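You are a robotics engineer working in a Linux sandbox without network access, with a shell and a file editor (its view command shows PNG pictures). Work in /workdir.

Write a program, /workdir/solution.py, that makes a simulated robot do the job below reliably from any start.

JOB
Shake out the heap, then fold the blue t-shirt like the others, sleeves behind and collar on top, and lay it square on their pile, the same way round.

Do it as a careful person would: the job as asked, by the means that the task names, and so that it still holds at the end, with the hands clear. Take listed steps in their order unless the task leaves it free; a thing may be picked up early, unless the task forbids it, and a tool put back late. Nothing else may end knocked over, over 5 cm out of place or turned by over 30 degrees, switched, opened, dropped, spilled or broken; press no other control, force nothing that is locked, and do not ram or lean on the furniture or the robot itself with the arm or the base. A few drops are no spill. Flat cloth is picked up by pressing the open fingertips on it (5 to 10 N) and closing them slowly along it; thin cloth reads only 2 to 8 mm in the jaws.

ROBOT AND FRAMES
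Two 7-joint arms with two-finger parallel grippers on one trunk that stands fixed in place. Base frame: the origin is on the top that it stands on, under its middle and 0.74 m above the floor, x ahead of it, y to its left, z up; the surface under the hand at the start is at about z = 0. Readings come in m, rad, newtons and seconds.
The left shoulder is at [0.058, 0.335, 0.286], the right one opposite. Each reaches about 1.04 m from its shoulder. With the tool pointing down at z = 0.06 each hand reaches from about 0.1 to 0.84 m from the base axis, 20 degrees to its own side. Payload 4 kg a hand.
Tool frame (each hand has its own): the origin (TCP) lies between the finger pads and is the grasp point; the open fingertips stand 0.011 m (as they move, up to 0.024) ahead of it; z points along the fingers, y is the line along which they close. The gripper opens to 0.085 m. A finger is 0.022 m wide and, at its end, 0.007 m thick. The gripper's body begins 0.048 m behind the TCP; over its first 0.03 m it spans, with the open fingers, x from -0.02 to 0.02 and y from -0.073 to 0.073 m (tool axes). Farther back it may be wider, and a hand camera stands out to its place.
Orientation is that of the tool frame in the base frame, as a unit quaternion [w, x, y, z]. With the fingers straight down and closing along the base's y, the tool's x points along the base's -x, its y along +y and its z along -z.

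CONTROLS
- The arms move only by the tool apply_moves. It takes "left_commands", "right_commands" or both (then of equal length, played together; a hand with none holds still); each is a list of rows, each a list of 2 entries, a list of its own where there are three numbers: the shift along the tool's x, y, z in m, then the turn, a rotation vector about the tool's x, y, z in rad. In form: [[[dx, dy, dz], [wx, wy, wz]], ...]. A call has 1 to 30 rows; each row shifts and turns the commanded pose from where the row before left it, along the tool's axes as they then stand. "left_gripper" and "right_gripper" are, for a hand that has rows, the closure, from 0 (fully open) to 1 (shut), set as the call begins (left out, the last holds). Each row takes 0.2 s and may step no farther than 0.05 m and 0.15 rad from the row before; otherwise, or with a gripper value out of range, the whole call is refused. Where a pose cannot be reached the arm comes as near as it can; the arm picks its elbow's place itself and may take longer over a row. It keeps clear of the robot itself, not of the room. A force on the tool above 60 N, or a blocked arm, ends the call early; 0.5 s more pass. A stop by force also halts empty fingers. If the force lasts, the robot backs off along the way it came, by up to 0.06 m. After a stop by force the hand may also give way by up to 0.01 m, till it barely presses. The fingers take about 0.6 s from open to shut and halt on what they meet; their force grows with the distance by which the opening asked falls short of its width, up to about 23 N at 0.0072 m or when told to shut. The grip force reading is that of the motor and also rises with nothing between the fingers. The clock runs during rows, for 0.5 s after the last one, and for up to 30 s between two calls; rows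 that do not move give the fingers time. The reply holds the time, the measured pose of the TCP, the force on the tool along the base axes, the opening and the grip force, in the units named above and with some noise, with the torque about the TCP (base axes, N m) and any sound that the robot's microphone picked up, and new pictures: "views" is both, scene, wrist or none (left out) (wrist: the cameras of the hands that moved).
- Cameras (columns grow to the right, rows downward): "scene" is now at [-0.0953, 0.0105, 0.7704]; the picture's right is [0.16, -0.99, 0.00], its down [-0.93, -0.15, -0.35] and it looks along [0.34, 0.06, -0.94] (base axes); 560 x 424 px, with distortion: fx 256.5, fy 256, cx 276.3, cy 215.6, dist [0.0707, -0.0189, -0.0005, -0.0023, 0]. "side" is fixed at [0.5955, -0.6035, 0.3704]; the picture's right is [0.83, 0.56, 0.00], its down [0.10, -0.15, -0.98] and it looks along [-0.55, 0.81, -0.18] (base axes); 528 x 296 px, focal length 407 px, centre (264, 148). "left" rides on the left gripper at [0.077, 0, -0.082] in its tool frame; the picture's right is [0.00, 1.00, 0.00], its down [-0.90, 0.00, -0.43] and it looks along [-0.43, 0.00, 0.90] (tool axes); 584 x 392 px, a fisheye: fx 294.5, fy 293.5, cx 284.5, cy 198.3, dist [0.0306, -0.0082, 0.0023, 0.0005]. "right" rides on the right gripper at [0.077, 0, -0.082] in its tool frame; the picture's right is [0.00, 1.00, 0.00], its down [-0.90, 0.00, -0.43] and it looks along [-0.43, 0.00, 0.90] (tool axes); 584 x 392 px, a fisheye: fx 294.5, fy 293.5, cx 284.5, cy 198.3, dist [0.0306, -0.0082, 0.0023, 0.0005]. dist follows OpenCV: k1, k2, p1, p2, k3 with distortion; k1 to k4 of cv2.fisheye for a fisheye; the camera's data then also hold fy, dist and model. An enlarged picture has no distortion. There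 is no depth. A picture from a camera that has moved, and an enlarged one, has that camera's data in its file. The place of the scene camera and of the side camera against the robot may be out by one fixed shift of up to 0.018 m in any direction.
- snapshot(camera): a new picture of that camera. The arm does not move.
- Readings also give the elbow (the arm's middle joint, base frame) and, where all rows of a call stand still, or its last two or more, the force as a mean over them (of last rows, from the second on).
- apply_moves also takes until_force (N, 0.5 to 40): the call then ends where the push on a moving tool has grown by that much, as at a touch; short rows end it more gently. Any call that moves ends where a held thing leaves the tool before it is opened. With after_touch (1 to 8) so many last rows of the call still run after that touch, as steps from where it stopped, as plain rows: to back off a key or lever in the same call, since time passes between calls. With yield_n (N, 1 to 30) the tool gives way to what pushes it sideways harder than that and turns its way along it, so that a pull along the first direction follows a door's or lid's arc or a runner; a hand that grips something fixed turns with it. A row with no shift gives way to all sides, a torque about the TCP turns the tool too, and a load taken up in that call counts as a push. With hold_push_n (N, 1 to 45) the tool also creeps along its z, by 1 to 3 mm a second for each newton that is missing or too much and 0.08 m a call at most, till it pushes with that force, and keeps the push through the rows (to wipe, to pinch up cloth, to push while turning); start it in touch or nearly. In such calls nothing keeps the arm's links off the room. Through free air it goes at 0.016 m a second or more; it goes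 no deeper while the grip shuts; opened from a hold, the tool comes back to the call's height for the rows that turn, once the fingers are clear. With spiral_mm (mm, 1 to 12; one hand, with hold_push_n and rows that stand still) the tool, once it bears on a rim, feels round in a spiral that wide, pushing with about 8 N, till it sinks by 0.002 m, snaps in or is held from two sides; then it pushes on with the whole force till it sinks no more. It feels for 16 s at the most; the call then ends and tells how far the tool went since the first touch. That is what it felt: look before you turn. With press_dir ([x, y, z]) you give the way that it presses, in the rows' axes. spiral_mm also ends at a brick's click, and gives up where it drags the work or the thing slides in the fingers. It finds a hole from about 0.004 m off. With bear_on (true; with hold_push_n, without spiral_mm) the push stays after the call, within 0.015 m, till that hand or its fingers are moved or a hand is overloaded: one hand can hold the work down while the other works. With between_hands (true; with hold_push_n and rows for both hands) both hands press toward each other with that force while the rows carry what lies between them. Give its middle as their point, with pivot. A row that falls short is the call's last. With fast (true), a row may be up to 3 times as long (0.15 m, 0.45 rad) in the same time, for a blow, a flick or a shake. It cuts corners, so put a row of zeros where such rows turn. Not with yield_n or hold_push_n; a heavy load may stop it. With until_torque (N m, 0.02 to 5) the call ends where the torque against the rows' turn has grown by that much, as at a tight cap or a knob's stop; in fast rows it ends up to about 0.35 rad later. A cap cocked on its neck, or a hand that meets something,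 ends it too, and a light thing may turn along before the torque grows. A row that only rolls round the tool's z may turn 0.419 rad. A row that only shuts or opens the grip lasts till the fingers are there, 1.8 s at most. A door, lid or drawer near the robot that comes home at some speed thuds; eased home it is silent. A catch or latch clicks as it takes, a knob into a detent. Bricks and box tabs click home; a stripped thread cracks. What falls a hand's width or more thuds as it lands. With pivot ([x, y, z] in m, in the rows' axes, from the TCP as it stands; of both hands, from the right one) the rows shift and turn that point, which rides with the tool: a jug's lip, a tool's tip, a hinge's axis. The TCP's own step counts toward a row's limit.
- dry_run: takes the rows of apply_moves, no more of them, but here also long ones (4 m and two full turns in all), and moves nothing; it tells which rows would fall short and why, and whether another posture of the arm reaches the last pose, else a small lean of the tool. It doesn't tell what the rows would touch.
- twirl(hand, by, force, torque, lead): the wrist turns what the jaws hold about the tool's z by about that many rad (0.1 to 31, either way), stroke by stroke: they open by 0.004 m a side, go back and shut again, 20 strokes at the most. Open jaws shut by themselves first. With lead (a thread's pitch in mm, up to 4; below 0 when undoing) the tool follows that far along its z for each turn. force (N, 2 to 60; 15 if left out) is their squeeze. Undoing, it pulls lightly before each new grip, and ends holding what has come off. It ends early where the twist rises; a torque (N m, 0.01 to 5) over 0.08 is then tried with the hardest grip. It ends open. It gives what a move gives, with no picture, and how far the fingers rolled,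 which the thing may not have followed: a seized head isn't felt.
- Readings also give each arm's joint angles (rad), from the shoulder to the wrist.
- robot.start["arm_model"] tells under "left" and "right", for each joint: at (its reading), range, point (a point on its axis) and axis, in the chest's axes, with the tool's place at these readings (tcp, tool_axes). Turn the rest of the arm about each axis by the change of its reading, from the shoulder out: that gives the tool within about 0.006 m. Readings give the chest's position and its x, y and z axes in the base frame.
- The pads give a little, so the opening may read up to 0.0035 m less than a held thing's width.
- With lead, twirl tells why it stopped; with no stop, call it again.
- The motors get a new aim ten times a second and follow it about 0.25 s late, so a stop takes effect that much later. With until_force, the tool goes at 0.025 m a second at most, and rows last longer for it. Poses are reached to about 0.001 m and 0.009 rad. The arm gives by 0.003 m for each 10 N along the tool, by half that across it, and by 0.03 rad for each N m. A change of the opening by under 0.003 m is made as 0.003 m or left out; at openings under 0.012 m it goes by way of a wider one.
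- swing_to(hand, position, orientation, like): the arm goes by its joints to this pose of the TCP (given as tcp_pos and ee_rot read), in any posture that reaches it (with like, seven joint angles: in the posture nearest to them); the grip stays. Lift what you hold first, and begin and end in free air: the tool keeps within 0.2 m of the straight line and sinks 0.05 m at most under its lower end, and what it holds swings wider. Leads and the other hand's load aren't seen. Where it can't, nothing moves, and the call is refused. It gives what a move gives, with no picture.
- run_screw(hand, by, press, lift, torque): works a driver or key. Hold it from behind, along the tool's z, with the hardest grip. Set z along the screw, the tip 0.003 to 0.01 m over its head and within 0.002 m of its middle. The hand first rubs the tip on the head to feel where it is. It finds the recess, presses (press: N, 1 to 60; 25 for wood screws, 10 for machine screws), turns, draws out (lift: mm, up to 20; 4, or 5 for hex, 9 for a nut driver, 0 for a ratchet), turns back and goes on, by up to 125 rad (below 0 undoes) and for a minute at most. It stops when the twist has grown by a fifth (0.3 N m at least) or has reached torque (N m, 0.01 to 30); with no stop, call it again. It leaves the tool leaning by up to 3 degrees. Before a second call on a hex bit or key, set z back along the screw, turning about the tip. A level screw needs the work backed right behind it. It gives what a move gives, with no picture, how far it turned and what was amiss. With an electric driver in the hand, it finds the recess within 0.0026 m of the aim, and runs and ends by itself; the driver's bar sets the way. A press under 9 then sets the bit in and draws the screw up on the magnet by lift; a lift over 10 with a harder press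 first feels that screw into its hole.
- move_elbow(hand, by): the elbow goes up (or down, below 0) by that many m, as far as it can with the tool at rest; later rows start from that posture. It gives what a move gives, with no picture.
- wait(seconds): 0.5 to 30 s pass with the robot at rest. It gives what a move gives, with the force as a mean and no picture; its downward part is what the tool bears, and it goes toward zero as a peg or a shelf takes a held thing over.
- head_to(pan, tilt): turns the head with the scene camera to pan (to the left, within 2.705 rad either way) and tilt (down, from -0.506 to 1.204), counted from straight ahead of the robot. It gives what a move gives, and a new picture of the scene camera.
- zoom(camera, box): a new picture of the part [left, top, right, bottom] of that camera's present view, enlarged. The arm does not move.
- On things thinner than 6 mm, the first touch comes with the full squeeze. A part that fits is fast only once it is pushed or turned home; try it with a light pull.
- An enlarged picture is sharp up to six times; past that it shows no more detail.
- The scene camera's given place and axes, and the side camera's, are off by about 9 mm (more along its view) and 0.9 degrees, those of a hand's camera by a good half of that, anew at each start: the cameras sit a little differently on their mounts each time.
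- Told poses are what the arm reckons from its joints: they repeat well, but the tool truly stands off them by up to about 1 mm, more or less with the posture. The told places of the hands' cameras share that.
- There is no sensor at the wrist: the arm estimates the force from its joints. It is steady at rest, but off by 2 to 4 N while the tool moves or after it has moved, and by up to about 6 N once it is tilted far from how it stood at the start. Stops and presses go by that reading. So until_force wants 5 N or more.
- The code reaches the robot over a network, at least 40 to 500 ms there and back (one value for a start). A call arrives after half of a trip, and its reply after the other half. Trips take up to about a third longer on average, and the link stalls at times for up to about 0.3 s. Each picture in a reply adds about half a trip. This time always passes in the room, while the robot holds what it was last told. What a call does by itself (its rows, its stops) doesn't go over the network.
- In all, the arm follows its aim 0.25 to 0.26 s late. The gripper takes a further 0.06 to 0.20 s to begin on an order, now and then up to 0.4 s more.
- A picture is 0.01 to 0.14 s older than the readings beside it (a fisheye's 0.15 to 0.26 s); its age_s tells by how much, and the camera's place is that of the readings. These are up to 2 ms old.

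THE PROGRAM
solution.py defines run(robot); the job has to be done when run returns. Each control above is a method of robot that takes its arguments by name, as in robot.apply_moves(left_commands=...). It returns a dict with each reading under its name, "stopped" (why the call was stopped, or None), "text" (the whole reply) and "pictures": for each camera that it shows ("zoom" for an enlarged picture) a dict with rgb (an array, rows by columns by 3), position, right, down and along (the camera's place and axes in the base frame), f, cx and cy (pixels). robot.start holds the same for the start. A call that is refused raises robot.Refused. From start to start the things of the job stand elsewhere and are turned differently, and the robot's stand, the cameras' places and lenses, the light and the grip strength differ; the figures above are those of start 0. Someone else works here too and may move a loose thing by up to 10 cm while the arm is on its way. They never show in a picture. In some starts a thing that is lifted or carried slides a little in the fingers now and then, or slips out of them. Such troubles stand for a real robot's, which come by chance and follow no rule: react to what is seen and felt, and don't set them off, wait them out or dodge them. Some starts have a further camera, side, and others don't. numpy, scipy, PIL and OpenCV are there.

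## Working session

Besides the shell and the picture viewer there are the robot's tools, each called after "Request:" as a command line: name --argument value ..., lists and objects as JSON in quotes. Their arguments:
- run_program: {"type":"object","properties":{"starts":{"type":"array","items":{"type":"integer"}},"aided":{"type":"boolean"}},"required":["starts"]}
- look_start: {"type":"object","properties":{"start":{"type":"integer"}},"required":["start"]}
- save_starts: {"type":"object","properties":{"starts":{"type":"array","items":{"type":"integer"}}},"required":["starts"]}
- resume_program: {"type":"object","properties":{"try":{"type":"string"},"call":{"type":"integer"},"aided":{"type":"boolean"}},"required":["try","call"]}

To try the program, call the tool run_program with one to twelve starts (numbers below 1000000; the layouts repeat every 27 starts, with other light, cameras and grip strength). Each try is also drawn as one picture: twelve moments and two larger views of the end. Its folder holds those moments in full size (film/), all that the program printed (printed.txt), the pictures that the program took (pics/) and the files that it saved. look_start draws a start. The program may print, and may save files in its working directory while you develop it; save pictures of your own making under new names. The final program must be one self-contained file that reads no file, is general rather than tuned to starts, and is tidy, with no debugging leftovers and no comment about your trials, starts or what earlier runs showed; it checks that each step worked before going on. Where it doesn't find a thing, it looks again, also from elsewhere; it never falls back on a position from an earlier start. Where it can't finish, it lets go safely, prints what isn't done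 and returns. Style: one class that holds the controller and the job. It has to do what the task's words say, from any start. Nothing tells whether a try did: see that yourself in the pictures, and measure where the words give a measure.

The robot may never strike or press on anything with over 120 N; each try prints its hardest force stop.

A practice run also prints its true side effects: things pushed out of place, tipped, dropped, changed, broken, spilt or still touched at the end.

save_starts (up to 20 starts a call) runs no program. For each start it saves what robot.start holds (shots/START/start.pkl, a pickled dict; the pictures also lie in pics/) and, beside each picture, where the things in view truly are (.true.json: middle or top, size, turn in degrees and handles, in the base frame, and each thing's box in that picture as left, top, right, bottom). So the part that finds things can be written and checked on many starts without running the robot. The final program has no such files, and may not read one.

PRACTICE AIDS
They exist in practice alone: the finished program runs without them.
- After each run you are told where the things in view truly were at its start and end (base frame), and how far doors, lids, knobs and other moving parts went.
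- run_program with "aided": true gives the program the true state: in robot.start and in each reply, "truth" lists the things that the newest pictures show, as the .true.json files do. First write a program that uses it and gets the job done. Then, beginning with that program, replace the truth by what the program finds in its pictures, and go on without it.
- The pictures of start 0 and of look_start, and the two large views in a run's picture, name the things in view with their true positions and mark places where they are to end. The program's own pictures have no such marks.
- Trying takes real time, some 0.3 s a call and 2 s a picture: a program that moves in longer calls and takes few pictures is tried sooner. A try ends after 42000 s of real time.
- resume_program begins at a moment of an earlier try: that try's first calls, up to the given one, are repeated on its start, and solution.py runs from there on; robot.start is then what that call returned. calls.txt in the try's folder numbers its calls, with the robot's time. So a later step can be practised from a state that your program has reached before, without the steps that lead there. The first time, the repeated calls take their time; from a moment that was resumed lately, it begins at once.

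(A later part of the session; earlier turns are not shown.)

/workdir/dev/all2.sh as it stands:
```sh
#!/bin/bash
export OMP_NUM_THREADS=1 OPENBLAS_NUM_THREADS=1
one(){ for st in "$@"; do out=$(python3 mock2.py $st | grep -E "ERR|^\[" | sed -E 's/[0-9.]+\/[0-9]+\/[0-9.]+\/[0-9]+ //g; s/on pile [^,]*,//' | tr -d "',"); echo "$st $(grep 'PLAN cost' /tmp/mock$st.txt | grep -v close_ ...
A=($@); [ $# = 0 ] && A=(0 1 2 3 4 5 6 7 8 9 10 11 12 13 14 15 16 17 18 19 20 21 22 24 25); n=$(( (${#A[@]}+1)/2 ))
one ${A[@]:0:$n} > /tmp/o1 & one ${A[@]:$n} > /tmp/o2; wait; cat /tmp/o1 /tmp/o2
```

```bash
cd /workdir/dev; time ./all2.sh
```

```text
0 bas:7 han:26 lay:30 han:10 lay:59 tuc:17 tuc:13 sta:86 fet:18 han:10 lay:28 han:10 lay:59 bas:7  short 0 miss 0   LAID 0.25 -0.15 53 [ends hem tuck tuck stack [0.432 0.162]  fetch ends hem]
1 bas:8 han:15 lay:31 han:10 lay:54 tuc:24 tuc:11 sta:71 fet:17 han:10 lay:26 han:10 lay:85 bas:8  short 0 miss 0   LAID 0.41 -0.23 98 [ends hem tuck tuck stack [0.432 0.162]  fetch ends hem]
2 bas:6 han:20 lay:31 han:11 lay:65 tuc:20 tuc:15 sta:68 fet:22 han:11 lay:21 han:11 lay:44 bas:6  short 0 miss 0   LAID 0.23 -0.19 53 [ends hem tuck tuck stack [0.432 0.162]  fetch ends hem]
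3 bas:5 han:22 lay:23 han:10 lay:79 tuc:18 tuc:10 sta:53 fet:14 han:11 lay:20 han:10 lay:79 bas:5  short 0 miss 0   LAID 0.42 -0.33 113 [ends hem tuck tuck stack [0.432 0.162]  fetch ends hem]
4 bas:7 han:14 lay:29 han:11 lay:62 tuc:15 tuc:17 sta:95 fet:23 han:10 lay:26 han:10 lay:37 bas:7  short 0 miss 0   LAID 0.25 -0.17 38 [ends hem tuck tuck stack [0.432 0.162]  fetch ends hem]
5 bas:6 han:16 lay:21 han:10 lay:88 tuc:18 tuc:11 sta:69 fet:14 han:10 lay:20 han:10 lay:88 bas:6  short 0 miss 0   LAID 0.44 -0.29 113 [ends hem tuck tuck stack [0.432 0.15 ]  fetch ends hem]
6 bas:5 han:35 lay:33 han:11 lay:40 tuc:31 tuc:22 sta:93 fet:13 han:11 lay:21 han:11 lay:42 bas:5  short 0 miss 0   LAID 0.13 -0.23 53 [ends hem tuck tuck stack [0.432 0.162]  fetch ends hem]
7 bas:4 han:21 lay:25 han:10 lay:82 tuc:18 tuc:10 sta:67 fet:11 han:10 lay:20 han:10 lay:82 bas:4  short 0 miss 0   LAID 0.42 -0.33 112 [ends hem tuck tuck stack [0.432 0.162]  fetch ends hem]
8 bas:7 han:15 lay:31 han:11 lay:63 tuc:15 tuc:17 sta:74 fet:19 han:10 lay:26 han:10 lay:35 bas:7  short 0 miss 0   LAID 0.25 -0.17 37 [ends hem tuck tuck stack [0.435 0.162]  fetch ends hem]
9 bas:6 han:16 lay:21 han:10 lay:88 tuc:18 tuc:11 sta:64 fet:14 han:10 lay:20 han:10 lay:88 bas:6  short 0 miss 0   LAID 0.44 -0.29 113 [ends hem tuck tuck stack [0.432 0.162]  fetch ends hem]
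10 bas:7 han:15 lay:30 han:11 lay:63 tuc:15 tuc:17 sta:70 fet:21 han:10 lay:26 han:10 lay:37 bas:7  short 0 miss 0   LAID 0.25 -0.17 37 [ends hem tuck tuck stack [0.432 0.162]  fetch ends hem]
11 bas:10 han:17 lay:26 han:11 lay:61 tuc:26 tuc:12 sta:76 fet:15 han:10 lay:26 han:10 lay:88 bas:10  short 0 miss 0   LAID 0.39 -0.23 98 [ends hem tuck tuck stack [0.432 0.15 ]  fetch ends hem]
12 bas:7 han:14 lay:30 han:11 lay:62 tuc:15 tuc:17 sta:72 fet:25 han:10 lay:28 han:10 lay:36 bas:7  short 0 miss 0   LAID 0.25 -0.17 37 [ends hem tuck tuck stack [0.432 0.162]  fetch ends hem]
13 bas:6 han:21 lay:23 han:10 lay:78 tuc:18 tuc:10 sta:62 fet:14 han:11 lay:20 han:10 lay:78 bas:6  short 0 miss 0   LAID 0.42 -0.33 112 [ends hem tuck tuck stack [0.432 0.162]  fetch ends hem]
14 bas:7 han:15 lay:30 han:11 lay:64 tuc:15 tuc:17 sta:60 fet:18 han:10 lay:26 han:10 lay:35 bas:7  short 0 miss 0   LAID 0.25 -0.17 38 [ends hem tuck tuck stack [0.435 0.162]  fetch ends hem]
15 bas:11 han:16 lay:42 han:6 lay:39 tuc:20 tuc:12 sta:52 fet:19 han:10 lay:28 han:10 lay:80 bas:11  short 0 miss 0   LAID 0.44 -0.21 113 [ends hem tuck tuck stack [0.435 0.162]  fetch ends hem]
16 bas:5 han:17 lay:24 han:10 lay:38 tuc:23 tuc:16 sta:64 fet:15 han:10 lay:20 han:10 lay:38 bas:5  short 0 miss 0   LAID 0.21 -0.23 52 [ends hem tuck tuck stack [0.432 0.162]  fetch ends hem]
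17 bas:5 han:15 lay:21 han:10 lay:89 tuc:18 tuc:11 sta:59 fet:10 han:10 lay:20 han:10 lay:89 bas:5  short 0 miss 0   LAID 0.44 -0.29 113 [ends hem tuck tuck stack [0.432 0.15 ]  fetch ends hem]
18 bas:5 han:16 lay:21 han:10 lay:38 tuc:23 tuc:16 sta:61 fet:12 han:10 lay:20 han:10 lay:38 bas:5  short 0 miss 0   LAID 0.21 -0.23 52 [ends hem tuck tuck stack [0.435 0.162]  fetch ends hem]
19 bas:7 han:16 lay:28 han:10 lay:56 tuc:24 tuc:12 sta:74 fet:12 han:10 lay:22 han:10 lay:56 bas:7  short 0 miss 0   LAID 0.41 -0.15 98 [ends hem tuck tuck stack [0.432 0.162]  fetch ends hem]
20 bas:7 han:26 lay:30 han:10 lay:58 tuc:17 tuc:13 sta:59 fet:18 han:10 lay:26 han:10 lay:58 bas:7  short 0 miss 0   LAID 0.25 -0.15 53 [ends hem tuck tuck stack [0.432 0.162]  fetch ends hem]
21 bas:7 han:14 lay:22 han:10 lay:66 tuc:24 tuc:11 sta:88 fet:17 han:10 lay:22 han:10 lay:66 bas:7  short 0 miss 0   LAID 0.41 -0.23 98 [ends hem tuck tuck stack [0.432 0.162]  fetch ends hem]
22 bas:11 han:16 lay:29 han:13 lay:47 tuc:22 tuc:15 sta:71 fet:15 han:10 lay:26 han:13 lay:47 bas:11  short 0 miss 0   LAID 0.23 -0.21 53 [ends hem tuck tuck stack [0.432 0.162]  fetch ends hem]
24 bas:4 han:13 lay:20 han:10 lay:38 tuc:23 tuc:16 sta:68 fet:11 han:10 lay:20 han:10 lay:38 bas:4  short 0 miss 0   LAID 0.21 -0.23 52 [ends hem tuck tuck stack [0.432 0.162]  fetch ends hem]
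25 bas:11 han:16 lay:41 han:6 lay:39 tuc:20 tuc:12 sta:51 fet:17 han:10 lay:28 han:10 lay:79 bas:11  short 0 miss 0   LAID 0.44 -0.21 113 [ends hem tuck tuck stack [0.435 0.162]  fetch ends hem]
real	4m53.212s
user	8m55.179s
sys	0m11.015s
```

Request:
run_program --starts '[54,56,58,62,57,100]' --aided true

```text
start 54: the simulator could not run this start; take another

start 56: the program ran to its end; ended at 263 s after 79 calls; force stops 0; side effects: none; picture: runs/011_start56/film.png
truly, at the start (base frame, m): blue t-shirt middle [0.172, 0.108, 0.033], its own corners (two of the hem, then the upper outer ends) [[0.121, 0.162, 0.002], [0.17, 0.12, 0.002], [0.133, 0.01, 0.001], [0.187, 0.204, 0.001]], the middle of its top edge [0.223, 0.033, 0.002], 20% lying open; washing basin middle [0.518, 0.023, 0.043], turned -52.0 degrees
truly, at the end (base frame, m): blue t-shirt middle [0.343, 0.159, 0.013], its own corners (two of the hem, then the upper outer ends) [[0.29, -0.062, 0.005], [0.468, 0.176, 0.028], [0.506, 0.206, 0.004], [0.182, 0.211, 0.001]], the middle of its top edge [0.373, 0.303, 0.002], 50% lying open
['0.19/99/0.00/99 ends', '0.66/99/0.00/3 hem']
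ERR Refused('the controller broke the call off; the robot may have moved') 53
real 4514 clock 262.9

start 58: the program ran to its end; ended at 249 s after 79 calls; force stops 0; side effects: bee tee on the floor; picture: runs/011_start58/film.png
truly, at the start (base frame, m): blue t-shirt middle [0.242, 0.037, 0.033], its own corners (two of the hem, then the upper outer ends) [[0.192, 0.091, 0.002], [0.241, 0.049, 0.002], [0.203, -0.06, 0.001], [0.258, 0.133, 0.001]], the middle of its top edge [0.294, -0.038, 0.002], 20% lying open; washing basin middle [0.563, -0.027, 0.043], turned -42.0 degrees
truly, at the end (base frame, m): blue t-shirt middle [0.631, 0.207, -0.716], its own corners (two of the hem, then the upper outer ends) [[0.656, 0.254, -0.738], [0.538, 0.151, -0.738], [0.529, 0.168, -0.699], [0.772, 0.247, -0.73]], the middle of its top edge [0.708, 0.266, -0.711], 23% lying open
['0.18/99/0.00/99 ends', '0.66/16/1.39/3 hem']
ERR Refused('the controller broke the call off; the robot may have moved') 53
real 4060 clock 248.6

start 62: the simulator could not run this start; take another

start 57: the simulator could not run this start; take another

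start 100: the simulator could not run this start; take another
```

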